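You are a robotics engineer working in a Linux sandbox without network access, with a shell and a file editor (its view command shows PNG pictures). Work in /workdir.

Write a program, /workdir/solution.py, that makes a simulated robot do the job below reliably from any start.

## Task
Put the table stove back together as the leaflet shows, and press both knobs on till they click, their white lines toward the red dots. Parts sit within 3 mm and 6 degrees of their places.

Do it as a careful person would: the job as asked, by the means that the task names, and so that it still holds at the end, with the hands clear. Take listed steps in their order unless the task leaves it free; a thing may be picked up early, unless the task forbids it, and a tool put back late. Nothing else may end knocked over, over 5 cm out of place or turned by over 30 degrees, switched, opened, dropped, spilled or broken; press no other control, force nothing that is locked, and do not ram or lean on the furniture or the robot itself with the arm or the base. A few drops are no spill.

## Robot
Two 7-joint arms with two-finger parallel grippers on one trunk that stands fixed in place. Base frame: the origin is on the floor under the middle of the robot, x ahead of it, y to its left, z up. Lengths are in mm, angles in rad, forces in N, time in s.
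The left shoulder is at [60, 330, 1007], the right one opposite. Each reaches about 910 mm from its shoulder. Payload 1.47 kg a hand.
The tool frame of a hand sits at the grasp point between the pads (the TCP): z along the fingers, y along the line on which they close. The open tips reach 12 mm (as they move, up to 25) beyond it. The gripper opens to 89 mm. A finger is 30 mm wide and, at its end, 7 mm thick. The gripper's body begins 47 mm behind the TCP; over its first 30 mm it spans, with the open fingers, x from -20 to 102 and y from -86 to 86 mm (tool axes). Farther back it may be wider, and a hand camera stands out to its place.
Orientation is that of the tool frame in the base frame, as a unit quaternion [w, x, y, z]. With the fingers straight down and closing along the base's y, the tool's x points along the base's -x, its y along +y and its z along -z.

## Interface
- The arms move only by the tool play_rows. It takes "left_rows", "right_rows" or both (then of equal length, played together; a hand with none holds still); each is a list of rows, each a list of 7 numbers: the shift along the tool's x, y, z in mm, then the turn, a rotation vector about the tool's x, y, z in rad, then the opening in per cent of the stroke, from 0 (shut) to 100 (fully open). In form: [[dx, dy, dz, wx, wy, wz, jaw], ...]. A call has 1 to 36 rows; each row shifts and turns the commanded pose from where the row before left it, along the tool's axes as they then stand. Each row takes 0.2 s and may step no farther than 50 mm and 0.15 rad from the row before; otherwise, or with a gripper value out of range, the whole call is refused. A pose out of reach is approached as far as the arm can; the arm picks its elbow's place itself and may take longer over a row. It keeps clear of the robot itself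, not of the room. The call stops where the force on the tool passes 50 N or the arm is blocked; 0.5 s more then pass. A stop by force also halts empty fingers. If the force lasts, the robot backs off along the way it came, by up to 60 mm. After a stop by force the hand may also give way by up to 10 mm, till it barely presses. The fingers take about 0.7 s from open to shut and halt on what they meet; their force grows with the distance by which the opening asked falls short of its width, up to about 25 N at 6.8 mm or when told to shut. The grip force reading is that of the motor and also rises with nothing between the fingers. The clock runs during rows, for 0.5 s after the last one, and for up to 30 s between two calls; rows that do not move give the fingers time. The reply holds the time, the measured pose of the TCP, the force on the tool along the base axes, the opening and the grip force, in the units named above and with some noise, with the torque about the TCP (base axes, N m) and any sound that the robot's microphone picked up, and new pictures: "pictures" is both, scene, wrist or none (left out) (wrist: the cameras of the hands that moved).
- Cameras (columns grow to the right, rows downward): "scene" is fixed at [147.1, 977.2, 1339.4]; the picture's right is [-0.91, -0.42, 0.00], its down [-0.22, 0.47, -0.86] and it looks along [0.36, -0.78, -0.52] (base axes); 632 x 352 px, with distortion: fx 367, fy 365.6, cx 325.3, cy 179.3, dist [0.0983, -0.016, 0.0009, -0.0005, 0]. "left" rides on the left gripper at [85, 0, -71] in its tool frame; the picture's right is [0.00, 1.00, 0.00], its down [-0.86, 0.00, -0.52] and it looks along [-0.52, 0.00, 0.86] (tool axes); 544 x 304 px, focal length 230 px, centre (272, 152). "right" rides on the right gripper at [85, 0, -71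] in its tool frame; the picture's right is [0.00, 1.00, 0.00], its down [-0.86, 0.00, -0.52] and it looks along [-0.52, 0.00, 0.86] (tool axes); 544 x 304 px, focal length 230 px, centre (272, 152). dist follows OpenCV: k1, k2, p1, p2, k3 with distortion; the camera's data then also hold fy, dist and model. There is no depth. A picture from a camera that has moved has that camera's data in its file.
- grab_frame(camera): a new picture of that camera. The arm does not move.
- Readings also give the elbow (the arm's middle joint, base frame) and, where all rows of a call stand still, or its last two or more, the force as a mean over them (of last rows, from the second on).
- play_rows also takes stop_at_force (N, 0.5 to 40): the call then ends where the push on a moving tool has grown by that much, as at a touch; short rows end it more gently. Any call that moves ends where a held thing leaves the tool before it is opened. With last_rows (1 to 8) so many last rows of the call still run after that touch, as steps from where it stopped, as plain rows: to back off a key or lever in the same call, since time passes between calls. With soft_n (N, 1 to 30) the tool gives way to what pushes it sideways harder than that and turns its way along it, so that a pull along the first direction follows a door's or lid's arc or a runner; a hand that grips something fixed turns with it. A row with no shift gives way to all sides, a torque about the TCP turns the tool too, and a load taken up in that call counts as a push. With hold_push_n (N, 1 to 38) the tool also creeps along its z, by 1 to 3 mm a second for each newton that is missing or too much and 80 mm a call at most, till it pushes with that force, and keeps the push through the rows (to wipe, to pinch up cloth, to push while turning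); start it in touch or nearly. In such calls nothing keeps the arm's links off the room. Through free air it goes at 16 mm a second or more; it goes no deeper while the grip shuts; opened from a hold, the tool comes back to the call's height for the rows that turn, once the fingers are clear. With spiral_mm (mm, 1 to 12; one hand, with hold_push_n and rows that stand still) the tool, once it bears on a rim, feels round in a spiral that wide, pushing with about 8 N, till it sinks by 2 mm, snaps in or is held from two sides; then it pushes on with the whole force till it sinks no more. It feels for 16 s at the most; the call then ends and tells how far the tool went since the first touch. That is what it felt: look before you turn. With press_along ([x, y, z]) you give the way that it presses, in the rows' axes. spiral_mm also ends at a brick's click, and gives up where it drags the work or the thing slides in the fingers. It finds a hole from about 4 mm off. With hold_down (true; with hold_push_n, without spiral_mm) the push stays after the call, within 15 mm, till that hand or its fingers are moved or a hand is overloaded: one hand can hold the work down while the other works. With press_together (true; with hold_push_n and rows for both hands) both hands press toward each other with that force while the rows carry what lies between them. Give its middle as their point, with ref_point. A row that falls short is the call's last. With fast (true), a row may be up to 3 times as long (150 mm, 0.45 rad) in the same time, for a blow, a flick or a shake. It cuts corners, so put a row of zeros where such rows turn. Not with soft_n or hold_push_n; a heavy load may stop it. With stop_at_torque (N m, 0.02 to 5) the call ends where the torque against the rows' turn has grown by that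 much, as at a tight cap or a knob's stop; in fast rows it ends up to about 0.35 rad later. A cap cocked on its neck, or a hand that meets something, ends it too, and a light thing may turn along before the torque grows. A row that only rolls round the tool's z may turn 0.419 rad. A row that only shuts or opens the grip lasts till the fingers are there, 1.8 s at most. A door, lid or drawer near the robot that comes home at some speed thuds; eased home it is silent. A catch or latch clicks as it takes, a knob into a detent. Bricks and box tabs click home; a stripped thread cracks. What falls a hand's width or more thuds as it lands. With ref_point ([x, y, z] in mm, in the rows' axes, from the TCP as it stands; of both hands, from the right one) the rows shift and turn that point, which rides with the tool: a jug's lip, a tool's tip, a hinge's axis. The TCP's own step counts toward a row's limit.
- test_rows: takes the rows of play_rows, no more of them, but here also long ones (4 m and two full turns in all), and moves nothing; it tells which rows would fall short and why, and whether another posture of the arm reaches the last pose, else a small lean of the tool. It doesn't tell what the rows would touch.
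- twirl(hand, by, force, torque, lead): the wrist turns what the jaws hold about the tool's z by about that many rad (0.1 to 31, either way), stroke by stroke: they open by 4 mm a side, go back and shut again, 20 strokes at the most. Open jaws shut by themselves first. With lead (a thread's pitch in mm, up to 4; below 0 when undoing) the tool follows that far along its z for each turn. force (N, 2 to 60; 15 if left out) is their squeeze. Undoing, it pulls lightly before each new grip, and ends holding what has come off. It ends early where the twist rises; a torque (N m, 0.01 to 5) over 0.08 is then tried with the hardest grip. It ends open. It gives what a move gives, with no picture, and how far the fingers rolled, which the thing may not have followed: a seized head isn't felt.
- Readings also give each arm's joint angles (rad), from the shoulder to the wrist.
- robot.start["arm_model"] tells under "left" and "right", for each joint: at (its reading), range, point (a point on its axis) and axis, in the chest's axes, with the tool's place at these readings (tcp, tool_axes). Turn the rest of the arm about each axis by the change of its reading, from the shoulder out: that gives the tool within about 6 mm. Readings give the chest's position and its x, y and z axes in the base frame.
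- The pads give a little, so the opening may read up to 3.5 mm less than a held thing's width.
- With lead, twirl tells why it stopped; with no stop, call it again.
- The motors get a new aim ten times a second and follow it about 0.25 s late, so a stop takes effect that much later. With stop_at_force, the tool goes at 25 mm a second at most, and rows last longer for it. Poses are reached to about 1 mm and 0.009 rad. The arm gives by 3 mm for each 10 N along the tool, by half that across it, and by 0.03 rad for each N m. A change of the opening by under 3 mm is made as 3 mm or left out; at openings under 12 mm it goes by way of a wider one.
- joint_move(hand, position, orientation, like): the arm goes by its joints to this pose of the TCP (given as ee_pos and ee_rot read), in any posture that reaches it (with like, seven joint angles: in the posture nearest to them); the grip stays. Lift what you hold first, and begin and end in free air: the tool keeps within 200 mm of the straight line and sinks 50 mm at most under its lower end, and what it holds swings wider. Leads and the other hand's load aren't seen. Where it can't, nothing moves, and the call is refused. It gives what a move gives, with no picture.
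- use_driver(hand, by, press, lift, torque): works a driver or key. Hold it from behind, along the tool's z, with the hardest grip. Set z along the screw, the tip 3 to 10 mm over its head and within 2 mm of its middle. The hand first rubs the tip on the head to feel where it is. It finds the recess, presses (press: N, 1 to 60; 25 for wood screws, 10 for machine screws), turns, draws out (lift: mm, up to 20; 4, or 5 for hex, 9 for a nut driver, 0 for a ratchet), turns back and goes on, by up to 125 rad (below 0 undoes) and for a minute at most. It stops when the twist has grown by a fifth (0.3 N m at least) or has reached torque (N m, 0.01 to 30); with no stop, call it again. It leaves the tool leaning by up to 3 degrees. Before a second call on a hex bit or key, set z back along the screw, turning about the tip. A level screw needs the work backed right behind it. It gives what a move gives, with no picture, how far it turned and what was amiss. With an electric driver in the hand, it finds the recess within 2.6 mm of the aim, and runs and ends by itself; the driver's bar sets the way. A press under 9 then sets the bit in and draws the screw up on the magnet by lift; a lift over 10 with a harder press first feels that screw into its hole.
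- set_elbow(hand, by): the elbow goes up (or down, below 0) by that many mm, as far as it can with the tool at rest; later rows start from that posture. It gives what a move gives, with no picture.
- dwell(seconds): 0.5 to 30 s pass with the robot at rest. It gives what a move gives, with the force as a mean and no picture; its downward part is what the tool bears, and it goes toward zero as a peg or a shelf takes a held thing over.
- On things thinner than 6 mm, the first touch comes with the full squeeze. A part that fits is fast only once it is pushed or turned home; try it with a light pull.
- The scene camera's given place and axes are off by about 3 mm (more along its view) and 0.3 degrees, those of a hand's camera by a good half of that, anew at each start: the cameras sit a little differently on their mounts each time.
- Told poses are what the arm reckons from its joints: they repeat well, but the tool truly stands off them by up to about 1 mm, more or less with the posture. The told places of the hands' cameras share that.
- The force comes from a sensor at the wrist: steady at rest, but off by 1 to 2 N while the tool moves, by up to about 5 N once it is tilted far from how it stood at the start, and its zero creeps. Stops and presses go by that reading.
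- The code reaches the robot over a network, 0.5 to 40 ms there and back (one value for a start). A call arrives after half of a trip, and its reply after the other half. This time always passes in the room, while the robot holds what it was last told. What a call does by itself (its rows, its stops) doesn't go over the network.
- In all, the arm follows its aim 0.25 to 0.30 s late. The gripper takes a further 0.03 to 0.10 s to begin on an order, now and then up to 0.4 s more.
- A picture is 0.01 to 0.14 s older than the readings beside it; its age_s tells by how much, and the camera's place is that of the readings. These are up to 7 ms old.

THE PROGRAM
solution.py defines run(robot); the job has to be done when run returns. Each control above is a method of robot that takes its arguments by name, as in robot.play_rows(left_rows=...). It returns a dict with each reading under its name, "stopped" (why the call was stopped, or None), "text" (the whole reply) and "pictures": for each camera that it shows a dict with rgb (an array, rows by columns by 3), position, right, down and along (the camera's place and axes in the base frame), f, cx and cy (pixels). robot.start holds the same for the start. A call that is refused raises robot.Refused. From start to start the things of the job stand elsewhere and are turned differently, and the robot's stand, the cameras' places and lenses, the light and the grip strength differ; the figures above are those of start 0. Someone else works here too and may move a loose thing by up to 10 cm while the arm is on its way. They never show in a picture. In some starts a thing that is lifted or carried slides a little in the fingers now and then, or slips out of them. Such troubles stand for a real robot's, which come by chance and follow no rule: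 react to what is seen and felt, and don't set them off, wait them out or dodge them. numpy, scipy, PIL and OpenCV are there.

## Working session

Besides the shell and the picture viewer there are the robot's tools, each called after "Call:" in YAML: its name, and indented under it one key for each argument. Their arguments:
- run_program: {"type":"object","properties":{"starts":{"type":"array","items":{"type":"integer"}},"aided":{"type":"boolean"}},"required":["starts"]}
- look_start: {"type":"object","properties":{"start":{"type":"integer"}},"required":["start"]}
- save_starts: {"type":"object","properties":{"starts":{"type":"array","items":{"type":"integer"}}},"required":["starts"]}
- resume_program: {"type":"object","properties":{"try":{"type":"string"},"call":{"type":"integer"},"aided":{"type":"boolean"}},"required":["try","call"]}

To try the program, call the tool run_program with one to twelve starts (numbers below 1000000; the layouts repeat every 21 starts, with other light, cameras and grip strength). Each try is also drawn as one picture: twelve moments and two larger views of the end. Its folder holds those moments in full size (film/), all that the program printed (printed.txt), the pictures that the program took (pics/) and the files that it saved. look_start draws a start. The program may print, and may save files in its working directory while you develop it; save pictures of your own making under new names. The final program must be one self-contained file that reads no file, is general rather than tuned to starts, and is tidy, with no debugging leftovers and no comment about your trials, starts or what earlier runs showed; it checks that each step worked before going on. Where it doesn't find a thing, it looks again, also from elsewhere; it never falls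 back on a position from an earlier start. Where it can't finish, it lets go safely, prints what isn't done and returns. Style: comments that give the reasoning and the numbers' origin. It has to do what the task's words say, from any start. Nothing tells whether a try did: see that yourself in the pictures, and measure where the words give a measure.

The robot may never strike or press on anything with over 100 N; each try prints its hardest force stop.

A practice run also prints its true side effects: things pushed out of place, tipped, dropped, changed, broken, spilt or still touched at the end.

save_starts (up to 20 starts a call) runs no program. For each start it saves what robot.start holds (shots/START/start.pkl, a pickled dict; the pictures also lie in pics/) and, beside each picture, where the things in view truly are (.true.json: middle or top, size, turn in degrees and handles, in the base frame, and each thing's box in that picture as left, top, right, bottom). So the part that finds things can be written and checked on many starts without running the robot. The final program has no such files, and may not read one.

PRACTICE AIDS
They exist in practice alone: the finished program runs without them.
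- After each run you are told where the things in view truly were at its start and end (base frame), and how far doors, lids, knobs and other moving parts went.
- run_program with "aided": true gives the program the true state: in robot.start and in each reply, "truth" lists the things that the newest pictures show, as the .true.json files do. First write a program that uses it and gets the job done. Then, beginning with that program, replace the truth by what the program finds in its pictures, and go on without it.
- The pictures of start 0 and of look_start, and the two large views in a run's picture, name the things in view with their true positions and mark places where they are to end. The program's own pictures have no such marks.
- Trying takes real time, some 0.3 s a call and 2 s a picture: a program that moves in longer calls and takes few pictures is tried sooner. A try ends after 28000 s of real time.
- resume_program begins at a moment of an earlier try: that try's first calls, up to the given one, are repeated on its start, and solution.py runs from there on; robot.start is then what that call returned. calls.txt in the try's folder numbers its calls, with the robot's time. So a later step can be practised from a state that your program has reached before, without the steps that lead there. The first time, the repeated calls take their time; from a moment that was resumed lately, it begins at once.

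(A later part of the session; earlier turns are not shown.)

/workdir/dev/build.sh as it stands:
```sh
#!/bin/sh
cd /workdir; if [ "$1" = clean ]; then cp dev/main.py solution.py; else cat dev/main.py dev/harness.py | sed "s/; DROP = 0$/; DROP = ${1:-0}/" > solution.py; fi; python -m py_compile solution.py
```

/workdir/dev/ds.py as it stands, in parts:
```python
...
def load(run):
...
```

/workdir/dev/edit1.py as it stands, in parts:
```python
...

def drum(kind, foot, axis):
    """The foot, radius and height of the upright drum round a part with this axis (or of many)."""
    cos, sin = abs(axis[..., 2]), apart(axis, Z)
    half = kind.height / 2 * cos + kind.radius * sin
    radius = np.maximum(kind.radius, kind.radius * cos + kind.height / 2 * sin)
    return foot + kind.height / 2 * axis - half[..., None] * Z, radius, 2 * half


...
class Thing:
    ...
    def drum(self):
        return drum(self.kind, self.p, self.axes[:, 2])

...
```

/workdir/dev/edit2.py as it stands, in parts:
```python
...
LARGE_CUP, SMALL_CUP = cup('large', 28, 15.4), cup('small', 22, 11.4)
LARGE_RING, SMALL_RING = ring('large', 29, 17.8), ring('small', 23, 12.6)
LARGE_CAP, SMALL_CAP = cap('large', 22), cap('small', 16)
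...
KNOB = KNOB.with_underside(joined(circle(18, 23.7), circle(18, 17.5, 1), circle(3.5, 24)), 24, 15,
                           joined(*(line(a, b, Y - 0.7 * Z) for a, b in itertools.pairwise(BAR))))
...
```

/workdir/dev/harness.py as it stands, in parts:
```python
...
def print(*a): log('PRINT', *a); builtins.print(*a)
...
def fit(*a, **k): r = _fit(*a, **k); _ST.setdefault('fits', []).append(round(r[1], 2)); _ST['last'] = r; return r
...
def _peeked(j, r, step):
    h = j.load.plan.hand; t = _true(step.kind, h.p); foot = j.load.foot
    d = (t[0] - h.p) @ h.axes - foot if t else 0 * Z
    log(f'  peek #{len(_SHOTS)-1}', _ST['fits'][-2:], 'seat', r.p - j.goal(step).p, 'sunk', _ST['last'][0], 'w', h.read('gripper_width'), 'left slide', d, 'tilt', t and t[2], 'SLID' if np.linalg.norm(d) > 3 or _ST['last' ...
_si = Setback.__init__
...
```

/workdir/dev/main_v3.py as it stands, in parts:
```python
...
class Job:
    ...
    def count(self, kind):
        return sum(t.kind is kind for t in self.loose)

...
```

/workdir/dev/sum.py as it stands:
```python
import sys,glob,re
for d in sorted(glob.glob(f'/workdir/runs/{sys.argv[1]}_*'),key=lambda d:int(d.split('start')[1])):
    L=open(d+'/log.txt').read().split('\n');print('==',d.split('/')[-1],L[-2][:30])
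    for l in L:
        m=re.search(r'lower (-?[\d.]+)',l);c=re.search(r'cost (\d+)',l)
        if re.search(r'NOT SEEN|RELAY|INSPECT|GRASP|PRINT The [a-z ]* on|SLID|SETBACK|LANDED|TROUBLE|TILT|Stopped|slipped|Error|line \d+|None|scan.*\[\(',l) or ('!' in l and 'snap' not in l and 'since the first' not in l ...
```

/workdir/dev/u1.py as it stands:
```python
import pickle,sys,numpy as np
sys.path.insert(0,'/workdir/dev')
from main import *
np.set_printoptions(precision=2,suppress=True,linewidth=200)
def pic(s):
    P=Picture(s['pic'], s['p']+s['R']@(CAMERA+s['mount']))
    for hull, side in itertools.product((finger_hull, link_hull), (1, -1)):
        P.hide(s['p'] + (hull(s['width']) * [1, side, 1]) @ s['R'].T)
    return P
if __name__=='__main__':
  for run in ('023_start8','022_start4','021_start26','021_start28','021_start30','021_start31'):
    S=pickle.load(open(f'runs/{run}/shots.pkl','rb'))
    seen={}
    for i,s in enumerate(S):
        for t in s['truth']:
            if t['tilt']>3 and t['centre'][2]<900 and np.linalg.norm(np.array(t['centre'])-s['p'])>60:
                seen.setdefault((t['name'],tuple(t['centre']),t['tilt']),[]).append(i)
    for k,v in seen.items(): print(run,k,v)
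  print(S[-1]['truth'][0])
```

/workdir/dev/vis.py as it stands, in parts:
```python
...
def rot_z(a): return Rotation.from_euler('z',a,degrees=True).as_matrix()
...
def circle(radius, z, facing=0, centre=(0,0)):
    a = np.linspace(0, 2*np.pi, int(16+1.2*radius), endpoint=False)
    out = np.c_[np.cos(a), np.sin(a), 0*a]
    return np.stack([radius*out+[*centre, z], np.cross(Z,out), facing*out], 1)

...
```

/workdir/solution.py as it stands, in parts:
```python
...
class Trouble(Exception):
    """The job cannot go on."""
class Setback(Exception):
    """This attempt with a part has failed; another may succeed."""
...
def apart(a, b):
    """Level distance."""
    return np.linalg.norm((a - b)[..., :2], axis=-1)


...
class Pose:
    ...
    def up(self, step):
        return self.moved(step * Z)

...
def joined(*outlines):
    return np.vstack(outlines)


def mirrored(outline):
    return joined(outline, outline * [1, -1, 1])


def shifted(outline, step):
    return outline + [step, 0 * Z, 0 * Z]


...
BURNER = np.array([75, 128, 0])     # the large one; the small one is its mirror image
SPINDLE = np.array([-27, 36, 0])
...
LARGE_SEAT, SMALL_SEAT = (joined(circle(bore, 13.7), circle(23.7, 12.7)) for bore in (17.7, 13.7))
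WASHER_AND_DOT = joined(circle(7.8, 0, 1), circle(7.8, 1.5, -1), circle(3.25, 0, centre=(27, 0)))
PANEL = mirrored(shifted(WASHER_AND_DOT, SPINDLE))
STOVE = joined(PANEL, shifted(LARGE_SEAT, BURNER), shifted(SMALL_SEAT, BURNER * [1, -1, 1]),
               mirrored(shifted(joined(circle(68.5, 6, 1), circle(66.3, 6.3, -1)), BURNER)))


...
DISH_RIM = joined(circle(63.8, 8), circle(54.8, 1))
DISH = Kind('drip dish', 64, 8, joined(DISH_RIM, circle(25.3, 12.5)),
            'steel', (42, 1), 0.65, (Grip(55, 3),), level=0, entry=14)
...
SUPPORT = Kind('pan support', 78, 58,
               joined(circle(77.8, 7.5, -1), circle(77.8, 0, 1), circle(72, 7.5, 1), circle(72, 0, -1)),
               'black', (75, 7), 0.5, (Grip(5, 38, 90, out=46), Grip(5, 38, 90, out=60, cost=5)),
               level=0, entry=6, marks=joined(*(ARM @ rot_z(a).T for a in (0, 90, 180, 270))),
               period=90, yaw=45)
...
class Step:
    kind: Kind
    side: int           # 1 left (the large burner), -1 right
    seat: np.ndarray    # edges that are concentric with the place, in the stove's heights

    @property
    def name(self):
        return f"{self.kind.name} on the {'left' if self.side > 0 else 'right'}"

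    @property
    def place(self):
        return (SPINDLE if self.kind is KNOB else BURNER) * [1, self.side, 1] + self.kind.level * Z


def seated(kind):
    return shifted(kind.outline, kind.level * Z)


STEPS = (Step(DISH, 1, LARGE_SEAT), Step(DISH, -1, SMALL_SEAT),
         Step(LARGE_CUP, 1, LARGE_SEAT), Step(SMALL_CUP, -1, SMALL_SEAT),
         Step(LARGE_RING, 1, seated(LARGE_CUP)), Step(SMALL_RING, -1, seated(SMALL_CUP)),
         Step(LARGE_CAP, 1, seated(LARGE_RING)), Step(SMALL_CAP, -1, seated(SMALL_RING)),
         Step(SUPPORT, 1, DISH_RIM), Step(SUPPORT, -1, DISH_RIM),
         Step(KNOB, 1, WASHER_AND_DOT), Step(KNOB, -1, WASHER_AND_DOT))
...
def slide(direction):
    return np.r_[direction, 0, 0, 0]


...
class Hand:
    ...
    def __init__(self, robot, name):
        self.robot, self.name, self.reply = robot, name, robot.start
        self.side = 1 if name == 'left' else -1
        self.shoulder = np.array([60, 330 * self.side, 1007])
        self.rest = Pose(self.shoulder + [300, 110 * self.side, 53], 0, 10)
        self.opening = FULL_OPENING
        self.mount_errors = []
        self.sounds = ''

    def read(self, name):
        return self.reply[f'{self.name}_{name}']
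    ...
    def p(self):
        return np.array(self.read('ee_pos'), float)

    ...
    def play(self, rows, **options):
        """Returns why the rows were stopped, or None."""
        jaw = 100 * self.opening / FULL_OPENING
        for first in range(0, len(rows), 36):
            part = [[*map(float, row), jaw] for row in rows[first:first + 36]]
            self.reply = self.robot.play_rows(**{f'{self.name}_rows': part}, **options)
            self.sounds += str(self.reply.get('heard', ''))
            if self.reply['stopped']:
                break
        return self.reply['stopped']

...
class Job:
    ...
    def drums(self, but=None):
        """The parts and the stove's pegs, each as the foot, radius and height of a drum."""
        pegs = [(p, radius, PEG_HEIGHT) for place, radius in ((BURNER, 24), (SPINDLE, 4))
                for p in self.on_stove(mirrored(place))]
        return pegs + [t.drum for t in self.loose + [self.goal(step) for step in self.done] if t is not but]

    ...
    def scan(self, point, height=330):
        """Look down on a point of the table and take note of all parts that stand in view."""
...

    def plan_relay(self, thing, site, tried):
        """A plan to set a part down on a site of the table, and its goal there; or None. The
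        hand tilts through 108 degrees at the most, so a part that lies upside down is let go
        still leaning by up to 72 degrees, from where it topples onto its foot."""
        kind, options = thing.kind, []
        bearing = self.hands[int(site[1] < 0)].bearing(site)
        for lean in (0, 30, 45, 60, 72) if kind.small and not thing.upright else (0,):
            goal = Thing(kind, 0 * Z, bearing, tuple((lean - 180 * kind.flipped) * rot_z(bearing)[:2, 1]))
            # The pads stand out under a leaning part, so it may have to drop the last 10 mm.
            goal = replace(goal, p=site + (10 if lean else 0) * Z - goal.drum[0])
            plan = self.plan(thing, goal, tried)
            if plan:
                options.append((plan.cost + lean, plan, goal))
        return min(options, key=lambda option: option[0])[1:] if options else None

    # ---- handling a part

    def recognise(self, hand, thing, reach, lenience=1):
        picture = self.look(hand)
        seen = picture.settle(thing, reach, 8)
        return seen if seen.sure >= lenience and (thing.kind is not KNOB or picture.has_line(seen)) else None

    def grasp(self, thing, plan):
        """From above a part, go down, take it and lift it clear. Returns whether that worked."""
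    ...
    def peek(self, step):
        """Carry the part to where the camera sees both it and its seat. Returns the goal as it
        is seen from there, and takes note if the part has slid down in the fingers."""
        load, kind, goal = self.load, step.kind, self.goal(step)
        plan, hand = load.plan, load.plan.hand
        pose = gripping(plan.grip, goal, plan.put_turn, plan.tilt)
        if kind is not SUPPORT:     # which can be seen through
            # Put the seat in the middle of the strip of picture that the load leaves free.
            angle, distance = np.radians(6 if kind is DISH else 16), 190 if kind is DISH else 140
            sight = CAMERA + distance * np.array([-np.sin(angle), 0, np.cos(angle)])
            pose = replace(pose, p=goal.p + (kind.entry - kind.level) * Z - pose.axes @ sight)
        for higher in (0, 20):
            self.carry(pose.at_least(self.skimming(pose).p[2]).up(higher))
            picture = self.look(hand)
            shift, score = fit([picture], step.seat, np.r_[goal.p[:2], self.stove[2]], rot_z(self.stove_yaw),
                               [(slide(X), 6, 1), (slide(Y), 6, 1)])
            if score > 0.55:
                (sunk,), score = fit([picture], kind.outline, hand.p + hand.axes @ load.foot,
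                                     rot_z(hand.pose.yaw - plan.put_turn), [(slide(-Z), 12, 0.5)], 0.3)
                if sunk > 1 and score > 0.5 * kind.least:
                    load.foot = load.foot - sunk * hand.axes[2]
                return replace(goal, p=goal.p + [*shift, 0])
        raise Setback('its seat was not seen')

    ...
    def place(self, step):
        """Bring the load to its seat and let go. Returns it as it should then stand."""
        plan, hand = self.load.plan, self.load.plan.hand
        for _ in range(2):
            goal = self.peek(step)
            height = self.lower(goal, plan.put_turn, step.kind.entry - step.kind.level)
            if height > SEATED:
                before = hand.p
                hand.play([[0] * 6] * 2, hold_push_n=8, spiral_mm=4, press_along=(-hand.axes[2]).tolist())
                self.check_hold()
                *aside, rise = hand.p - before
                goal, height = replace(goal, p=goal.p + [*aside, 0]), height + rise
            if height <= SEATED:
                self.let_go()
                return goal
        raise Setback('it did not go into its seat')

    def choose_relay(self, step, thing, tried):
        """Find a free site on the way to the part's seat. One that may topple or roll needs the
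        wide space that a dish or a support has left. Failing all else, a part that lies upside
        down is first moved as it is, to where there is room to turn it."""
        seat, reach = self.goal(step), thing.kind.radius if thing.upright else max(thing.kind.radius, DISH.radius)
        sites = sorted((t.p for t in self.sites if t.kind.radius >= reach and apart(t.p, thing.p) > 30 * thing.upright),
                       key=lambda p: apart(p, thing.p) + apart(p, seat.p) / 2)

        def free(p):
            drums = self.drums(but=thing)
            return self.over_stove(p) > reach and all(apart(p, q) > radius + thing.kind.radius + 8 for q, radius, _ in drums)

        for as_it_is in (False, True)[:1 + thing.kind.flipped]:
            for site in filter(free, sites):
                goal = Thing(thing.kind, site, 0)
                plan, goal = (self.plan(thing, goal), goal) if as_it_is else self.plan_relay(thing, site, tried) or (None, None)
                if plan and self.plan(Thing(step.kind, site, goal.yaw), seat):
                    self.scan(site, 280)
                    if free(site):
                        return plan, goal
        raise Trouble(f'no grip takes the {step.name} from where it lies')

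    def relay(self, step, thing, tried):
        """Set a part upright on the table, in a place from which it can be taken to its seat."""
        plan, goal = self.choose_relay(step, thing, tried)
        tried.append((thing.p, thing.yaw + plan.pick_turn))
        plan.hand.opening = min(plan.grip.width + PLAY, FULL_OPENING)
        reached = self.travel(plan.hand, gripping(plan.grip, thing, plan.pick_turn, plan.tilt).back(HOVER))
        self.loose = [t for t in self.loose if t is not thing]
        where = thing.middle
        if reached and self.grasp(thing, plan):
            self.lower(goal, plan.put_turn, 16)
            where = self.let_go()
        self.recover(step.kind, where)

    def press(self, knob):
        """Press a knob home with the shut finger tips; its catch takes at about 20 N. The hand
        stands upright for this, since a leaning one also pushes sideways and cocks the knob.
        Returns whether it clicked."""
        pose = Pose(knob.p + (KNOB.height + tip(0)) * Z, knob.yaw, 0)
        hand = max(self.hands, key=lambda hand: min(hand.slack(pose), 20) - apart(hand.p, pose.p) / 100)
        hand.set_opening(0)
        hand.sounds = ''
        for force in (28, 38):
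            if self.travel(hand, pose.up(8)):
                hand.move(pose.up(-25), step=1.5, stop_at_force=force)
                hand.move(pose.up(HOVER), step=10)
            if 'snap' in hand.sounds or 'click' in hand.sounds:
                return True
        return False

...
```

Call:
run_program:
  starts: [53,54,55,56]
  aided: true

```text
start 53: the program ran to its end; ended at 752 s after 354 calls; force stops 0; side effects: none; picture: runs/027_start53/film.png
truly, at the start (base frame, mm): drip dish middle [565.0, 316.0, 746.0], turned 107.0 degrees; large burner cup middle [457.0, 135.0, 752.0], turned -90.0 degrees; large burner ring middle [453.0, 52.0, 748.0], turned -103.0 degrees; large burner cap middle [456.0, -393.0, 748.0], turned -141.0 degrees; pan support middle [839.0, 379.0, 769.0], turned 124.0 degrees; drip dish middle [477.0, -540.0, 746.0], turned -93.0 degrees; small burner cup middle [465.0, -98.0, 752.0], turned -41.0 degrees; small burner ring middle [422.0, -264.0, 748.0], turned 148.0 degrees; small burner cap middle [481.0, -34.0, 748.0], turned 1.0 degrees; pan support middle [651.0, -468.0, 769.0], turned 95.0 degrees; stove knob middle [421.0, 266.0, 752.0], turned -150.0 degrees; stove knob middle [577.0, -324.0, 752.0], turned 23.0 degrees; table stove middle [652.0, -50.0, 783.0], turned -90.0 degrees
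truly, at the end (base frame, mm): drip dish middle [662.0, 78.0, 818.0], turned 77.0 degrees; large burner cup middle [663.0, 78.0, 826.0], turned -90.0 degrees; large burner ring middle [662.0, 78.0, 840.0], turned -103.0 degrees; large burner cap middle [663.0, 79.0, 849.0], turned -176.0 degrees; pan support middle [663.0, 78.0, 841.0], turned 90.0 degrees; drip dish middle [663.0, -178.0, 818.0], turned -37.0 degrees; small burner cup middle [662.0, -177.0, 826.0], turned -56.0 degrees; small burner ring middle [663.0, -177.0, 840.0], turned 149.0 degrees; small burner cap middle [663.0, -176.0, 849.0], turned -120.0 degrees; pan support middle [663.0, -178.0, 841.0], turned 180.0 degrees; stove knob middle [560.0, -14.0, 826.0], turned -90.0 degrees; stove knob middle [560.0, -86.0, 826.0], turned -90.0 degrees
The drip dish on the right: it slipped out of the fingers.
The large burner cap on the left: it slipped out of the fingers.
The small burner cap on the right: it slipped out of the fingers.
The pan support on the left: it slipped out of the fingers.
The pan support on the left: it slipped out of the fingers.
The stove is together, and both knobs have clicked.

start 54: the program ran to its end; ended at 814 s after 365 calls; force stops 0; side effects: none; picture: runs/027_start54/film.png
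truly, at the start (base frame, mm): drip dish middle [588.0, 303.0, 746.0], turned -56.0 degrees; large burner cup middle [503.0, 62.0, 752.0], turned -86.0 degrees; large burner ring middle [510.0, -25.0, 748.0], turned 163.0 degrees; large burner cap middle [490.0, -232.0, 748.0], turned -90.0 degrees; pan support middle [811.0, 260.0, 769.0], turned -82.0 degrees; drip dish middle [513.0, -587.0, 746.0], turned 39.0 degrees; small burner cup middle [512.0, -141.0, 752.0], turned 108.0 degrees; small burner ring middle [495.0, -302.0, 748.0], turned -94.0 degrees; small burner cap middle [618.0, -430.0, 748.0], turned -126.0 degrees; pan support middle [733.0, -584.0, 769.0], turned 49.0 degrees; stove knob middle [486.0, 139.0, 752.0], turned -168.0 degrees; stove knob middle [520.0, -373.0, 752.0], turned -84.0 degrees; table stove middle [701.0, -100.0, 783.0], turned -90.0 degrees
truly, at the end (base frame, mm): drip dish middle [712.0, 27.0, 818.0], turned -86.0 degrees; large burner cup middle [713.0, 28.0, 826.0], turned -86.0 degrees; large burner ring middle [713.0, 28.0, 840.0], turned 165.0 degrees; large burner cap middle [714.0, 27.0, 849.0], turned -59.0 degrees; pan support middle [713.0, 28.0, 841.0], turned -90.0 degrees; drip dish middle [712.0, -227.0, 818.0], turned 84.0 degrees; small burner cup middle [713.0, -228.0, 826.0], turned 92.0 degrees; small burner ring middle [713.0, -228.0, 840.0], turned -123.0 degrees; small burner cap middle [713.0, -228.0, 849.0], turned -96.0 degrees; pan support middle [713.0, -227.0, 841.0], turned 180.0 degrees; stove knob middle [610.0, -64.0, 826.0], turned -89.0 degrees; stove knob middle [610.0, -136.0, 826.0], turned -90.0 degrees
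The pan support on the left: it slipped out of the fingers.
The knob on the left: it slipped out of the fingers.
The knob on the right: it slipped out of the fingers.
The stove is together, and both knobs have clicked.

start 55: the program ran to its end; ended at 708 s after 320 calls; force stops 0; side effects: none; picture: runs/027_start55/film.png
truly, at the start (base frame, mm): drip dish middle [487.0, 465.0, 746.0], turned 51.0 degrees; large burner cup middle [443.0, 139.0, 752.0], turned 120.0 degrees; large burner ring middle [458.0, 45.0, 748.0], turned -97.0 degrees; large burner cap middle [458.0, -178.0, 748.0], turned -76.0 degrees; pan support middle [707.0, 363.0, 769.0], turned -58.0 degrees; drip dish middle [487.0, -485.0, 746.0], turned 165.0 degrees; small burner cup middle [462.0, -105.0, 752.0], turned 170.0 degrees; small burner ring middle [471.0, -336.0, 748.0], turned -105.0 degrees; small burner cap middle [473.0, -23.0, 748.0], turned 177.0 degrees; pan support middle [680.0, -439.0, 769.0], turned -166.0 degrees; stove knob middle [460.0, 263.0, 752.0], turned -129.0 degrees; stove knob middle [436.0, -267.0, 752.0], turned -77.0 degrees; table stove middle [651.0, -50.0, 783.0], turned -90.0 degrees
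truly, at the end (base frame, mm): drip dish middle [662.0, 77.0, 818.0], turned 6.0 degrees; large burner cup middle [663.0, 78.0, 826.0], turned 120.0 degrees; large burner ring middle [664.0, 77.0, 840.0], turned -62.0 degrees; large burner cap middle [664.0, 76.0, 849.0], turned -76.0 degrees; pan support middle [661.0, 77.0, 841.0], turned -90.0 degrees; drip dish middle [662.0, -178.0, 818.0], turned -164.0 degrees; small burner cup middle [662.0, -178.0, 826.0], turned 152.0 degrees; small burner ring middle [663.0, -177.0, 840.0], turned -93.0 degrees; small burner cap middle [663.0, -176.0, 849.0], turned 15.0 degrees; pan support middle [663.0, -177.0, 841.0], turned -90.0 degrees; stove knob middle [560.0, -14.0, 826.0], turned -90.0 degrees; stove knob middle [560.0, -86.0, 826.0], turned -90.0 degrees
The large burner ring on the left: it slipped out of the fingers.
The small burner cap on the right: it slipped out of the fingers.
The pan support on the right: it slipped out of the fingers.
The knob on the right: it slipped out of the fingers.
The stove is together, and both knobs have clicked.

start 56: the program ran to its end; ended at 469 s after 206 calls; force stops 0; side effects: none; picture: runs/027_start56/film.png
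truly, at the start (base frame, mm): drip dish middle [576.0, 460.0, 746.0], turned 152.0 degrees; large burner cup middle [468.0, 154.0, 752.0], turned -92.0 degrees; large burner ring middle [511.0, 65.0, 748.0], turned -74.0 degrees; large burner cap middle [523.0, -111.0, 748.0], turned -104.0 degrees; pan support middle [829.0, 381.0, 769.0], turned 51.0 degrees; drip dish middle [534.0, -407.0, 746.0], turned -82.0 degrees; small burner cup middle [488.0, -12.0, 752.0], turned -100.0 degrees; small burner ring middle [520.0, -186.0, 748.0], turned -81.0 degrees; small burner cap middle [532.0, 165.0, 748.0], turned 163.0 degrees; pan support middle [724.0, -441.0, 769.0], turned -9.0 degrees; stove knob middle [529.0, 238.0, 752.0], turned 155.0 degrees; stove knob middle [498.0, -294.0, 752.0], turned 73.0 degrees; table stove middle [701.0, 0.0, 783.0], turned -90.0 degrees
truly, at the end (base frame, mm): drip dish middle [712.0, 127.0, 818.0], turned 122.0 degrees; large burner cup middle [712.0, 128.0, 826.0], turned -77.0 degrees; large burner ring middle [712.0, 128.0, 840.0], turned -60.0 degrees; large burner cap middle [713.0, 128.0, 849.0], turned 61.0 degrees; pan support middle [713.0, 127.0, 841.0], turned 0.0 degrees; drip dish middle [712.0, -128.0, 818.0], turned -52.0 degrees; pan support middle [712.0, -128.0, 841.0], turned 90.0 degrees; stove knob middle [610.0, 36.0, 826.0], turned -90.0 degrees
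The stove is together, and both knobs have clicked.
```

```bash
cd /workdir; python dev/sum.py 027 200 | grep -v "SETBACK\|PRINT\|held thing left"
```

```text
== 027_start53 [350   752] cpu 119.435464735
[ 49   125] LANDED drip dish from [ -58. -342.    3.] at [ -66. -372.  -62.] tilt 8
[ 56   133]   INSPECT #15 [ 529. -392.  815.] 1.52 [ 520.4 -421.3  747. ] err [-0.2  0.5 -0.5] TILT 8 seen 7
[ 58   144] RELAY drip dish [ 520.4 -421.3  747. ] to [ 476.7 -540.   740.2] lean 0 right cost 5 w 55 out 0 tilt 5 angles [-25.  -2.  -0.]>[-27.   5.   0.]
[ 62   158]   GRASP True 55.2
[ 67   167] LANDED drip dish from [-110. -490.  -69.] at [-110. -489.  -70.] tilt 0
[ 74   176]   INSPECT #19 [ 477. -540.  744.] 1.55 [ 476.7 -539.6  740.2] err [-0.3 -0.6  0.7]
[154   331] LANDED large burner cap from [-44. -90.  36.] at [ -51. -101.   -0.] tilt 0
[161   339]   INSPECT #44 [ 544. -140.  848.] 1.48 [ 536.5 -151.   811.8] err [ 0.5  0.  -0.2]
[163   352] RELAY large burner cap [ 536.5 -151.   811.8] to [465.9 -98.2 740.2] lean 0 right cost 5 w 44 out 0 tilt 5 angles [28.  5.  0.]>[30.  5.  0.]
[167   363]   GRASP True 43.1
[172   372] LANDED large burner cap from [-121.  -48.  -65.] at [-122.  -48.  -72.] tilt 0
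[179   381]   INSPECT #48 [466. -98. 748.] 1.44 [465.6 -98.1 740.2] err [ 0.6 -0.1  0.2]
[208   464] LANDED small burner cap from [  -5. -101.   28.] at [-11. -90.  -0.] tilt 0
[215   472]   INSPECT #57 [ 582. -151.  841.] 1.60 [ 576.1 -139.9  812. ] err [ 0.1  0.1 -0. ]
[217   486] RELAY small burner cap [ 576.1 -139.9  812. ] to [465.9 -98.2 740.2] lean 0 right cost 5 w 32 out 0 tilt 5 angles [21.  5.  0.]>[30.  5.  0.]
[221   495]   GRASP True 29.9
[223   501]   lower 3.0 [-0.2, 0.0, -0.1]
[226   504] LANDED small burner cap from [-121.  -48.  -61.] at [-122.  -48.  -72.] tilt 0
[233   512]   INSPECT #61 [466. -98. 751.] 1.44 [466.1 -98.1 740.2] err [ 1.1 -0.1  0.2]
[257   564] LANDED pan support from [253. 429.  -7.] at [250. 431. -72.] tilt 0
[264   573]   INSPECT #70 [840. 379. 805.] 1.40 [837.2 381.  740.2] err [ 0.2 -0.   0.2] yaw -0.1
[275   595] LANDED pan support from [217. 431.  -7.] at [248. 431. -72.] tilt 0
[282   604]   INSPECT #75 [804. 381. 805.] 1.37 [836.2 381.3 740.2] err [1.2 0.3 0.2] yaw -0.2
== 027_start54 [362   814] cpu 134.8396674439
[ 26    83] scan #9 [ 787. -500.] 12 [('pan support', array([ 738.4, -581.3,  739.9]), 'err [ 5.4  2.7 -0.1] yaw -2.4')]
[ 91   220]   peek #28 [0.86, 0.7] seat [ 0.2 -0.8  0. ] sunk [3.5] w 56.0 left slide [ 0.6 -0.8  0.3] tilt 2 SLID
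[151   334] LANDED pan support from [120. 342.  41.] at [122. 354. -72.] tilt 0
[158   343]   INSPECT #44 [757. 241. 853.] 1.39 [760.3 254.1 739.9] err [ 0.3  0.1 -0.1] yaw -0.2
[211   451] RELAY knob [610.5 -64.5 814.9] to [510.6 -24.  739.9] lean 0 right cost 9 w 13 out 0 tilt 0 angles [-1. -0.  0.]>[34. -0.  0.]
[215   459]    ! play_rows ['heard: pop']
[215   459]   GRASP True 13.3
[220   469] LANDED knob from [-126.   76.  -59.] at [-127.   76.  -72.] tilt 0
[227   478]   INSPECT #61 [512. -24. 753.] 1.13 [511.9 -23.7 739.9] err [ 0.9  0.3 -0.1] yaw -1.4
[238   507] LANDED knob from [-112.   66.   -8.] at [-82.  59. -72.] tilt 123
[245   515]   INSPECT #66 [525. -34. 804.] 1.11 [566.3 -37.4 744.7] err [ 1.   0.8 -0.3] TILT 123 seen 126
[250   540] scan #69 [589. 303.] 2 [('knob', array([566.3, -37.4, 744.7]), 'err [ 1.   0.8 -0.3] TILT 123 seen 126')]
[250   540] RELAY knob [566.3 -37.4 744.7] to [599.9 302.3 774.4] lean 72 left cost 63 w 36 out 0 tilt -45 angles [ 8.  8. 12.]>[-3. 63.  0.]
[254   552]   GRASP True 33.1
[256   563]   lower -4.2 [-0.7, 0.6, 0.6]
[259   566] LANDED knob from [-49. 403. -45.] at [-45. 394. -72.] tilt 123
[266   576]   INSPECT #70 [588. 303. 766.] 1.08 [604.1 294.4 745.1] err [ 1.4 -0.1  0.1] TILT 123 seen 126
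[268   593] scan #73 [589. 303.] 2 [('knob', array([604.1, 294.4, 745.1]), 'err [ 1.4 -0.1  0.1] TILT 123 seen 126')]
[268   593] RELAY knob [604.1 294.4 745.1] to [598.9 302.3 777.5] lean 60 left cost 34 w 36 out 0 tilt -75 angles [  3. -21.  -0.]>[-3. 45.  0.]
[272   604]   GRASP True 36.0
[274   611]   lower -5.9 [-0.8, 0.4, 0.0]
[277   614] LANDED knob from [-48. 403. -46.] at [-21. 401. -72.] tilt 123
[284   623]   INSPECT #74 [589. 303. 766.] 1.04 [627.  299.2 743.2] err [ 1.5 -0.3 -0.5] TILT 123 seen 134
[286   640] scan #77 [589. 303.] 2 [('knob', array([627. , 299.2, 743.2]), 'err [ 1.5 -0.3 -0.5] TILT 123 seen 134')]
[286   640] RELAY knob [627.  299.2 743.2] to [598.9 302.3 777.5] lean 60 left cost 38 w 36 out 0 tilt -65 angles [-10. -19.   0.]>[-3. 55.  0.]
[290   651]   GRASP True 36.0
[292   658]   lower -3.3 [-0.3, 0.3, 0.2]
[295   661] LANDED knob from [-49. 403. -44.] at [-65. 401. -72.] tilt 0
[302   670]   INSPECT #78 [589. 303. 768.] 1.11 [573.4 299.9 739.9] err [ 0.4 -1.1 -0.1] yaw 0.3
[335   756] LANDED knob from [-106. -211.    8.] at [-110. -226.  -72.] tilt 0
[342   764]   INSPECT #87 [ 531. -311.  820.] 1.13 [ 528.6 -326.   739.9] err [ 0.6  0.  -0.1] yaw 0.0
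== 027_start55 [316   708] cpu 113.467735613
[ 92   210] LANDED large burner ring from [-97. 106.  20.] at [-102.  155.  -72.] tilt 180
[ 99   218]   INSPECT #27 [490.  55. 832.] 1.63 [484.9 103.9 740.3] err [-0.1 -1.1  0.3] TILT 180 seen 180
[101   238] RELAY large burner ring [484.9 103.9 740.3] to [494.4 465.9 782.8] lean 72 left cost 77 w 58 out 0 tilt -45 angles [-177.  -45.    0.]>[17. 63.  0.]
[105   256]   GRASP True 58.0
[108   271]   lower -13.6 [0.3, -0.9, 0.3]
[111   274] LANDED large burner ring from [-101.  514.  -45.] at [-135.  511.  -72.] tilt 0
[118   283]   INSPECT #31 [487. 464. 767.] 1.77 [452.6 459.8 740.3] err [ 0.6 -1.2  0.3]
[174   412] LANDED small burner cap from [  30. -140.   75.] at [  26. -127.    5.] tilt 40
[181   420]   INSPECT #48 [ 618. -190.  887.] 1.21 [ 608.2 -177.8  819.7] err [ 0.1 -0.1  1. ] TILT 40 seen 38
[183   440] scan #51 [ 487. -485.] 5 [('small burner cap', array([ 608.2, -177.8,  819.7]), 'err [ 0.1 -0.1  1. ] TILT 40 seen 38')]
[183   440] RELAY small burner cap [ 608.2 -177.8  819.7] to [ 487.1 -485.5  740.3] lean 0 right cost 49 w 32 out 0 tilt 20 angles [  7. -18.  -1.]>[-20.  20.   0.]
[187   452]   GRASP True 29.9
[192   464] LANDED small burner cap from [ -99. -435.  -63.] at None tilt None
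[199   472]   INSPECT #52 [ 488. -485.  749.] 1.57 [ 488.8 -485.4  740.3] err [-0.2 -0.4  0.3]
[239   555] LANDED pan support from [  95. -353.   25.] at [  89. -359.  -72.] tilt 0
[246   564]   INSPECT #65 [ 683. -403.  838.] 1.43 [ 676.6 -408.8  740.3] err [0.6 0.2 0.3] yaw -0.5
[290   653] LANDED knob from [-119. -142.  -19.] at [-127. -161.  -72.] tilt 0
[297   662]   INSPECT #78 [ 469. -192.  793.] 1.14 [ 460.6 -210.9  740.3] err [0.6 0.1 0.3] yaw -0.3
== 027_start56 [206   469] cpu 30.44904135
[ 89   209]   peek #27 [0.89, 0.87] seat [ 0.7 -0.   0. ] sunk [3.5] w 56.0 left slide [-0.2 -0.4 -0.4] tilt 0 SLID
[166   368] plan knob [529.  236.5 740.1] left cost 49 w 36 out 0 tilt -5 angles [140.  -5.   0.]>[-105.   -5.    0.]
```

```bash
cd /workdir; sed -n '/^\[190/,/^\[220/p' runs/027_start54/log.txt | cut -c1-220; grep -n "^19[0-9] \|^20[0-9] \|^21[0-6] " runs/027_start54/joints.txt | cut -c1-200; grep -n "^19[89]\|^20[0-9]" runs/027_start54/calls.txt | cut -c1-250
```

```text
131:190 play_rows right [487. 138. 773.] [ 52.  45.  -6.  85.   5.  51. 122.] [ 213. -140. 1177.] [-0.1, 0.1, -0.2]
132:192 play_rows right [487. 138. 773.] [ 52.  45.  -6.  85.   5.  51. 122.] [ 213. -140. 1177.] [-0.1, 0.1, -0.1]
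133:193 play_rows right [487. 138. 809.] [ 52.  42.  -6.  84.   6.  55. 122.] [ 208. -148. 1191.] [-0.1, 0.0, -0.6]
134:194 play_rows right [564. -63. 890.] [25. 23.  4. 99. -2. 57. 30.] [ 208. -258. 1255.] [0.1, 0.2, -0.2]
135:196 play_rows right [611. -65. 868.] [23. 33.  3. 89. -2. 59. 27.] [ 245. -248. 1225.] [-0.2, -0.2, -0.2]
136:197 play_rows right [611. -64. 857.] [23. 34.  3. 89. -2. 58. 27.] [ 249. -246. 1221.] [0.0, -0.1, -0.2]
137:198 play_rows right [610. -65. 847.] [23. 34.  3. 90. -2. 56. 27.] [ 249. -245. 1221.] [0.4, 0.7, 0.4]
138:199 play_rows right [610. -65. 847.] [23. 34.  3. 90. -2. 56. 27.] [ 249. -245. 1221.] [-0.4, 0.1, 0.2]
139:200 play_rows right [610. -64. 892.] [23. 31.  3. 87. -2. 62. 27.] [ 239. -250. 1231.] [0.1, 0.1, 0.1]
140:202 play_rows right [610. -64. 892.] [23. 31.  3. 87. -2. 62. 27.] [ 239. -250. 1231.] [0.0, 0.1, 0.0]
141:203 play_rows right [611. -65. 872.] [23. 32.  3. 88. -2. 59. 28.] [ 244. -248. 1226.] [0.2, 0.0, -0.1]
142:204 play_rows right [611. -65. 862.] [23. 33.  3. 89. -2. 58. 28.] [ 246. -247. 1224.] [0.1, -0.2, 0.6]
143:205 play_rows right [610. -65. 908.] [23. 30.  3. 85. -2. 64. 28.] [ 236. -251. 1234.] [-0.2, 0.0, -0.4]
144:206 play_rows right [611. -64. 871.] [23. 32.  3. 89. -2. 59. 28.] [ 244. -248. 1227.] [-0.1, -0.2, -0.2]
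145:207 play_rows right [612. -63. 862.] [23. 33.  3. 88. -2. 58. 28.] [ 247. -246. 1223.] [-0.5, -0.2, 2.0]
146:208 play_rows right [610. -65. 908.] [23. 30.  3. 85. -2. 64. 28.] [ 236. -251. 1234.] [-0.1, 0.1, -0.4]
147:209 play_rows right [474. -24. 920.] [ 38.   0.   2. 133. -43.  28.  75.] [ 100. -296. 1300.] [1.4, 0.3, 1.5]
148:210 play_rows right [474. -24. 920.] [ 38.   0.   2. 133. -43.  28.  75.] [ 101. -296. 1300.] [1.4, 0.2, 1.6]
149:212 play_rows right [610. -66. 894.] [24. 31.  2. 87. -1. 62. 28.] [ 238. -248. 1231.] [0.1, -0.1, -0.3]
150:213 play_rows right [610. -64. 848.] [24. 34.  2. 90. -2. 56. 28.] [ 248. -243. 1220.] [0.0, 0.0, -0.4]
151:214 play_rows right [610. -64. 848.] [24. 34.  2. 90. -2. 56. 28.] [ 248. -243. 1220.] [-0.1, -1.0, -0.1]
152:215 play_rows right [611. -64. 872.] [24. 32.  2. 88. -1. 59. 28.] [ 243. -246. 1226.] [0.0, -0.1, -0.6]
153:216 play_rows right [510. -24. 797.] [ 25.  27.  10. 110.  -6.  43.   5.] [ 220. -245. 1243.] [0.4, -0.2, -0.1]
198:198 423.6 s play_rows
199:199 426.4 s play_rows
200:200 427.4 s play_rows
201:201 429.0 s play_rows
202:202 429.0 s grab_frame
203:203 430.2 s play_rows
204:204 431.8 s play_rows
205:205 436.2 s play_rows
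206:206 438.0 s play_rows
207:207 439.6 s play_rows
208:208 444.7 s play_rows
209:209 446.5 s play_rows
```

```bash
cd /workdir; awk -F'[][ ]+' '$2>=188 && $2<=222' runs/027_start54/log.txt | cut -c1-220; echo; awk -F'[][ ]+' '$2>=300 && $2<=325' runs/027_start54/log.txt | cut -c1-220;  grep "^31[0-9] \|^32[0-9] " runs/027_start54/joints.txt | cut -c1-200; grep -h "heard\|!" runs/02[67]*/log.txt | grep -v "since the first\|held thing" | cut -c1-200 | head -30
```

```text
[189   410]   see #56 match 0.75 shift [ 0.6  0.  -1.1] err [ 0.5 -0.2 -0.1] yaw 0.3
[191   412]   see #57 match 0.77 shift [-0.1 -0.1  0.4] err [ 0.4 -0.3 -0.1] yaw 0.8
[195   419]   peek #58 [0.91, 0.71] seat [-0.  -0.6  0. ] sunk [0.3] w 13.3 left slide [ 0.1 -0.5 -0.6] tilt 0 
[197   424]   lower 8.4 [0.0, -0.1, -0.2]
[198   426]    ! play_rows ['the right tool went since the first touch: [-0.7, -0.3, -3.8]', 'heard: snap', 'stopped in row 2 (right hand): it sank and bears again, or is held from two sides; the commanded pose is now th
[201   429]   see #59 match 0.81 shift [ 1.   0.3 -1.2] err [ 0.5 -0.5  0.9] yaw -1.3
[211   451] scan #60 [511. -24.] 2 []
[211   451] RELAY knob [610.5 -64.5 814.9] to [510.6 -24.  739.9] lean 0 right cost 9 w 13 out 0 tilt 0 angles [-1. -0.  0.]>[34. -0.  0.]
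[215   459]    ! play_rows ['heard: pop']
[215   459]   GRASP True 13.3
[217   466]   lower 1.0 [0.0, 0.2, 0.5]
[220   469] LANDED knob from [-126.   76.  -59.] at [-127.   76.  -72.] tilt 0

[302   670]   INSPECT #78 [589. 303. 768.] 1.11 [573.4 299.9 739.9] err [ 0.4 -1.1 -0.1] yaw 0.3
[302   670] plan knob [573.4 299.9 739.9] left cost 20 w 13 out 0 tilt 5 angles [97.  5.  0.]>[-0.  5. -0.]
[306   697]   see #81 match 0.7 shift [-0.7  0.4 -0.6] err [-0.3 -0.6 -0.1] yaw -0.3
[308   700]   see #82 match 0.73 shift [-0.1 -0.2 -0.5] err [-0.4 -0.9 -0.1] yaw -0.9
[312   708]   peek #83 [0.9, 0.71] seat [-0.3 -0.3  0. ] sunk [-0.4] w 13.3 left slide [ 0.3 -0.4 -0.3] tilt 0 
[314   712]   lower 8.8 [-0.8, 0.2, -0.4]
[315   718]    ! play_rows ['the left tool went since the first touch: [-1.4, 0.7, 0.3]', 'stopped in row 2 (left hand): it sank and bears again, or is held from two sides; the commanded pose is now the measured one']
[318   721]   see #84 match 0.75 shift [ 0.6 -0.3  0.1] err [-0.9 -0.2 -0.1] yaw 0.1
[321   728]    ! play_rows ['heard: snap']
[322   730] plan knob [ 519.9 -372.7  739.9] right cost 8 w 13 out 0 tilt 0 angles [ 5. -0.  0.]>[-0. -0.  0.]
310 play_rows left [572. 300. 812.] [-44.  34.  54. 114. -41.  53. 129.] [ 225.  430. 1234.] [-0.3, 0.6, -0.9]
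311 play_rows left [559. -64. 883.] [ -2.  53.  65.  82. -54.  73.  67.] [ 310.  293. 1164.] [-0.6, 0.5, -0.3]
313 play_rows left [609. -64. 869.] [  4.  59.  60.  68. -54.  75.  60.] [ 322.  267. 1134.] [-0.6, 0.4, -0.4]
314 play_rows left [610. -65. 859.] [  3.  61.  61.  69. -56.  75.  60.] [ 325.  269. 1128.] [-0.8, 0.2, -0.4]
315 play_rows left [608. -64. 851.] [  2.  60.  60.  72. -56.  71.  62.] [ 325.  276. 1132.] [0.0, 0.2, 1.0]
316 play_rows left [608. -64. 850.] [  2.  60.  60.  72. -56.  71.  62.] [ 325.  276. 1132.] [-0.5, 0.3, -0.3]
317 play_rows left [609. -63. 896.] [  3.  56.  61.  69. -52.  76.  60.] [ 316.  272. 1147.] [-0.8, 0.3, -0.1]
319 play_rows left [609. -63. 896.] [  3.  57.  61.  69. -52.  76.  60.] [ 316.  272. 1147.] [-0.8, 0.6, -0.4]
320 play_rows left [609. -64. 871.] [  7.  62.  60.  60. -51.  82.  56.] [ 324.  253. 1120.] [-0.4, 0.5, -0.4]
321 play_rows left [609. -64. 863.] [  6.  62.  59.  61. -50.  80.  56.] [ 325.  255. 1120.] [-0.4, 0.6, -0.2]
322 play_rows left [608. -64. 908.] [  9.  60.  59.  56. -48.  85.  54.] [ 317.  245. 1132.] [-0.2, 0.4, -0.5]
323 play_rows left [ 362.  440. 1062.] [-119.   73.  138.  133.  -48.  100.   28.] [ -40.  581. 1132.] [-0.8, 0.3, -0.4]
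324 joint_move left [ 362.  440. 1061.] [-19. -39.  -3. 138.   1.  72. -21.] [ -79.  286. 1267.] [-0.6, 0.7, -0.2]
325 play_rows right [ 521. -372.  819.] [-12.  12.   6. 129.  -2.  39.  -9.] [ 169. -347. 1283.] [-0.2, 0.2, -0.5]
327 play_rows right [ 519. -373.  774.] [-11.  18.   6. 130.  -4.  32.  -8.] [ 197. -352. 1270.] [-0.1, 0.1, -0.5]
329 play_rows right [ 519. -373.  774.] [-11.  18.   6. 131.  -4.  32.  -8.] [ 197. -352. 1270.] [-0.1, 0.1, -0.5]
[191   430]    ! play_rows ['heard: snap']
[210   472]    ! play_rows ['heard: snap']
[229   518]    ! play_rows ['heard: snap']
[247   559]    ! play_rows ['heard: snap']
[207   468]    ! play_rows ['heard: snap']
[226   510]    ! play_rows ['heard: snap']
[184   391]    ! play_rows ['heard: snap']
[203   428]    ! play_rows ['heard: snap']
[327   699]    ! play_rows ['heard: snap']
[347   745]    ! play_rows ['heard: snap']
[215   459]    ! play_rows ['heard: pop']
[321   728]    ! play_rows ['heard: snap']
[359   807]    ! play_rows ['heard: snap']
[277   630]    ! play_rows ['heard: snap']
[313   701]    ! play_rows ['heard: snap']
[184   414]    ! play_rows ['heard: snap']
[203   462]    ! play_rows ['heard: snap']
```

```bash
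cd /workdir/dev; cat > w3.py <<'EOF'
from u1 import *
import glob
RIM=joined(circle(68.5, 6, 1), circle(66.3, 6.3, -1))
out={}
for d in sorted(glob.glob('/workdir/runs/02[2467]_*')):
    try: S=pickle.load(open(d+'/shots.pkl','rb'))
    except Exception: continue
    st=[t for s in S for t in s['truth'] if t['name']=='table stove']
    if not st: continue
    c=np.array(st[-1]['centre'],float)
    for s in S:
        if 'peek' not in s['tag'] or 'burner' not in s['tag']: continue
        step=[x for x in STEPS if x.name in s['tag']][0]
        P=pic(s);stove,yaw=s['stove']
        g=stove+rot_z(yaw)@(step.place*[1,1,0]);fr=[(slide(X),6,1),(slide(Y),6,1)]
        a,sa=fit([P],step.seat,g,rot_z(yaw),fr)
        b,sb=fit([P],RIM,g,rot_z(yaw),fr,0.3)
        e,se=fit([P],DISH_RIM,g,rot_z(yaw),fr,0.3)
        true=c[:2]+[11,128*step.side]
        R=s['R'][:2,:2]
        out.setdefault(step.kind.name.split()[-1],[]).append([*((b-a)@R),*((g[:2]+a-true)@R),*((g[:2]+b-true)@R),*((g[:2]-true)@R),sb])
for k,v in out.items():
    v=np.array(v);print(k,len(v),'rim-seat | seat-axis | rim-axis | stove est-axis | score');print(' mean',v.mean(0));print(' std ',v.std(0));print(' max ',abs(v).max(0),v[:,-1].min())
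EOF
python w3.py
```

```text
cup 58 rim-seat | seat-axis | rim-axis | stove est-axis | score
 mean [-0.37 -0.03  0.1   0.06 -0.27  0.03 -0.36 -0.02  0.82]
 std  [0.33 0.33 0.58 0.71 0.7  0.72 0.75 0.48 0.05]
 max  [1.38 1.28 1.33 2.31 2.07 2.43 2.44 1.85 0.91] 0.6851635005925193
ring 59 rim-seat | seat-axis | rim-axis | stove est-axis | score
 mean [-0.4   0.04  0.17 -0.02 -0.23  0.02 -0.39 -0.02  0.87]
 std  [0.52 0.44 0.79 0.83 0.74 0.75 0.76 0.49 0.05]
 max  [1.64 1.2  1.81 2.85 2.33 2.4  2.44 1.85 0.98] 0.7580478050537881
cap 56 rim-seat | seat-axis | rim-axis | stove est-axis | score
 mean [-0.77 -0.02  0.6   0.01 -0.17 -0.02 -0.34 -0.05  0.94]
 std  [0.88 0.96 1.01 1.22 0.85 0.8  0.73 0.53 0.06]
 max  [2.59 2.11 3.12 3.46 3.29 2.26 2.44 1.84 0.99] 0.7794001237173817
```

```bash
cd /workdir/dev; python - <<'EOF'
s=open('main.py').read()
def rep(a,b):
    global s
    assert s.count(a)==1,(s.count(a),a)
    s=s.replace(a,b)
rep("""PANEL = mirrored(shifted(WASHER_AND_DOT, SPINDLE))
STOVE = joined(PANEL, shifted(LARGE_SEAT, BURNER), shifted(SMALL_SEAT, BURNER * [1, -1, 1]),
               mirrored(shifted(joined(circle(68.5, 6, 1), circle(66.3, 6.3, -1)), BURNER)))
""","""WELL = joined(circle(68.5, 6, 1), circle(66.3, 6.3, -1))    # the raised edge round a burner
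PANEL = mirrored(shifted(WASHER_AND_DOT, SPINDLE))
STOVE = joined(PANEL, mirrored(shifted(WELL, BURNER)),
               shifted(LARGE_SEAT, BURNER), shifted(SMALL_SEAT, BURNER * [1, -1, 1]))
""")
rep("""    seat: np.ndarray    # edges that are concentric with the place, in the stove's heights
""","""    guides: tuple       # outlines that are concentric with the place, in the stove's heights
""")
a=s.index("def seated(kind):"); b=s.index("def drum(kind, foot, axis):")
s=s[:a]+'''def onto(kind):
    """Each part has some play on the one beneath. An aim midway between that part and the
    burner's own axis keeps the errors from adding up."""
    return shifted(kind.outline, kind.level * Z), WELL


STEPS = (Step(DISH, 1, (LARGE_SEAT,)), Step(DISH, -1, (SMALL_SEAT,)),
         Step(LARGE_CUP, 1, (LARGE_SEAT,)), Step(SMALL_CUP, -1, (SMALL_SEAT,)),
         Step(LARGE_RING, 1, onto(LARGE_CUP)), Step(SMALL_RING, -1, onto(SMALL_CUP)),
         Step(LARGE_CAP, 1, onto(LARGE_RING)), Step(SMALL_CAP, -1, onto(SMALL_RING)),
         Step(SUPPORT, 1, (DISH_RIM,)), Step(SUPPORT, -1, (DISH_RIM,)),
         Step(KNOB, 1, (WASHER_AND_DOT,)), Step(KNOB, -1, (WASHER_AND_DOT,)))


'''+s[b:]
rep("""            shift, score = fit([picture], step.seat, np.r_[goal.p[:2], self.stove[2]], rot_z(self.stove_yaw),
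                               [(slide(X), 6, 1), (slide(Y), 6, 1)])
            if score > 0.55:
""","""            shifts, scores = zip(*(fit([picture], guide, np.r_[goal.p[:2], self.stove[2]], rot_z(self.stove_yaw),
                                       [(slide(X), 6, 1), (slide(Y), 6, 1)], 0.4) for guide in step.guides))
            if min(scores) > 0.55:
""")
rep("return replace(goal, p=goal.p + [*shift, 0])\n        raise Setback('its seat","return replace(goal, p=goal.p + [*np.mean(shifts, axis=0), 0])\n        raise Setback('its seat")
# sounds
rep("""        self.sounds = ''

    def read""","""        self.clicks = 0     # heard while it moved

    def read""")
rep("""            self.sounds += str(self.reply.get('heard', ''))
""","""            self.clicks += any(sound in str(self.reply.get('heard')) for sound in ('snap', 'click'))
""")
rep("""        Returns whether it clicked.\"\"\"""","""        Returns whether it has clicked, which it may have done already as it was felt onto its spindle.\"\"\"""")
rep("""        hand.sounds = ''
        for force""","""        for force""")
rep("""            if 'snap' in hand.sounds or 'click' in hand.sounds:
""","""            if any(hand.clicks for hand in self.hands):
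""")
rep("""        plan, hand = self.load.plan, self.load.plan.hand
        for _ in range(2):
""","""        plan, hand = self.load.plan, self.load.plan.hand
        for each in self.hands:
            each.clicks = 0
        for _ in range(2):
""")
a=s.index("    def plan_relay("); b=s.index("    # ---- handling a part")
s=s[:a]+'''    def plan_relay(self, thing, site, leans, tried):
        """A plan to set a part down on a site of the table with one of the leans, the less the
        better, and its goal there; or None."""
        kind, options = thing.kind, []
        bearing = self.hands[int(site[1] < 0)].bearing(site)
        for lean in leans:
            goal = Thing(kind, 0 * Z, bearing, tuple((lean - 180 * kind.flipped) * rot_z(bearing)[:2, 1]))
            # The pads stand out under a leaning part, so it may have to drop the last 10 mm.
            goal = replace(goal, p=site + (10 if lean % 180 else 0) * Z - goal.drum[0])
            plan = self.plan(thing, goal, tried)
            if plan:
                options.append((plan.cost + 2 * lean, plan, goal))
        return min(options, key=lambda option: option[0])[1:] if options else None

    def is_free(self, site, thing):
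        return all(apart(site, p) > radius + thing.kind.radius + 8 for p, radius, _ in self.drums(but=thing))

    def choose_relay(self, step, thing, tried):
        """A plan to take a part to a free site on the way to its seat, and its goal there."""
        kind, seat = thing.kind, self.goal(step)
        if thing.upright:
            sites = [t.p for t in self.sites if t.kind.radius >= kind.radius and apart(t.p, thing.p) > 30]
        else:   # it may topple or roll, so it needs the wide space that a dish or a support has left
            sites = [t.p for t in self.sites if t.kind.radius >= max(kind.radius, DISH.radius)]
        sites.sort(key=lambda p: apart(p, thing.p) + apart(p, seat.p) / 2)
        # The hand tilts through 108 degrees at the most, so a part that lies upside down is let
        # go still leaning by up to 72, from where it topples onto its foot. Failing that, it is
        # first moved as it is, to where there is room to turn it.
        righting = (0, 30, 45, 60, 72) if kind.small and not thing.upright else (0,)
        for leans, site in itertools.product([righting, (180,)] if kind.flipped else [righting], sites):
            option = self.is_free(site, thing) and self.plan_relay(thing, site, leans, tried)
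            if option and self.plan(Thing(step.kind, site, option[1].yaw), seat):
                self.scan(site, 280)
                if self.is_free(site, thing):
                    return option
        raise Trouble(f'no grip takes the {step.name} from where it lies')

'''+s[b:]
a=s.index("    def choose_relay(self, step, thing, tried):\n        \"\"\"Find a free site"); b=s.index("    def relay(self")
s=s[:a]+s[b:]
rep("self.loose = [t for t in self.loose if t is not thing]","self.loose = [t for t in self.loose if apart(t.p, thing.p) > 10]")
open('main.py','w').write(s)
h=open('harness.py').read()
h=h.replace("_ST['fits'][-2:]","_ST['fits'][-1 - len(step.guides):]")
open('harness.py','w').write(h)
EOF
./build.sh 0.35; grep -n "heard" /workdir/runs/027_start54/log.txt | head -2; awk 'length>120' main.py
```

```text
85:[198   426]    ! play_rows ['the right tool went since the first touch: [-0.7, -0.3, -3.8]', 'heard: snap', 'stopped in row 2 (right hand): it sank and bears again, or is held from two sides; the commanded pose is now the measured one']
89:[215   459]    ! play_rows ['heard: pop']
            return thing.upright and apart(thing.p, goal.p) < 2.2 and abs(thing.p - goal.p)[2] < SEATED and abs(turned) < 4
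```

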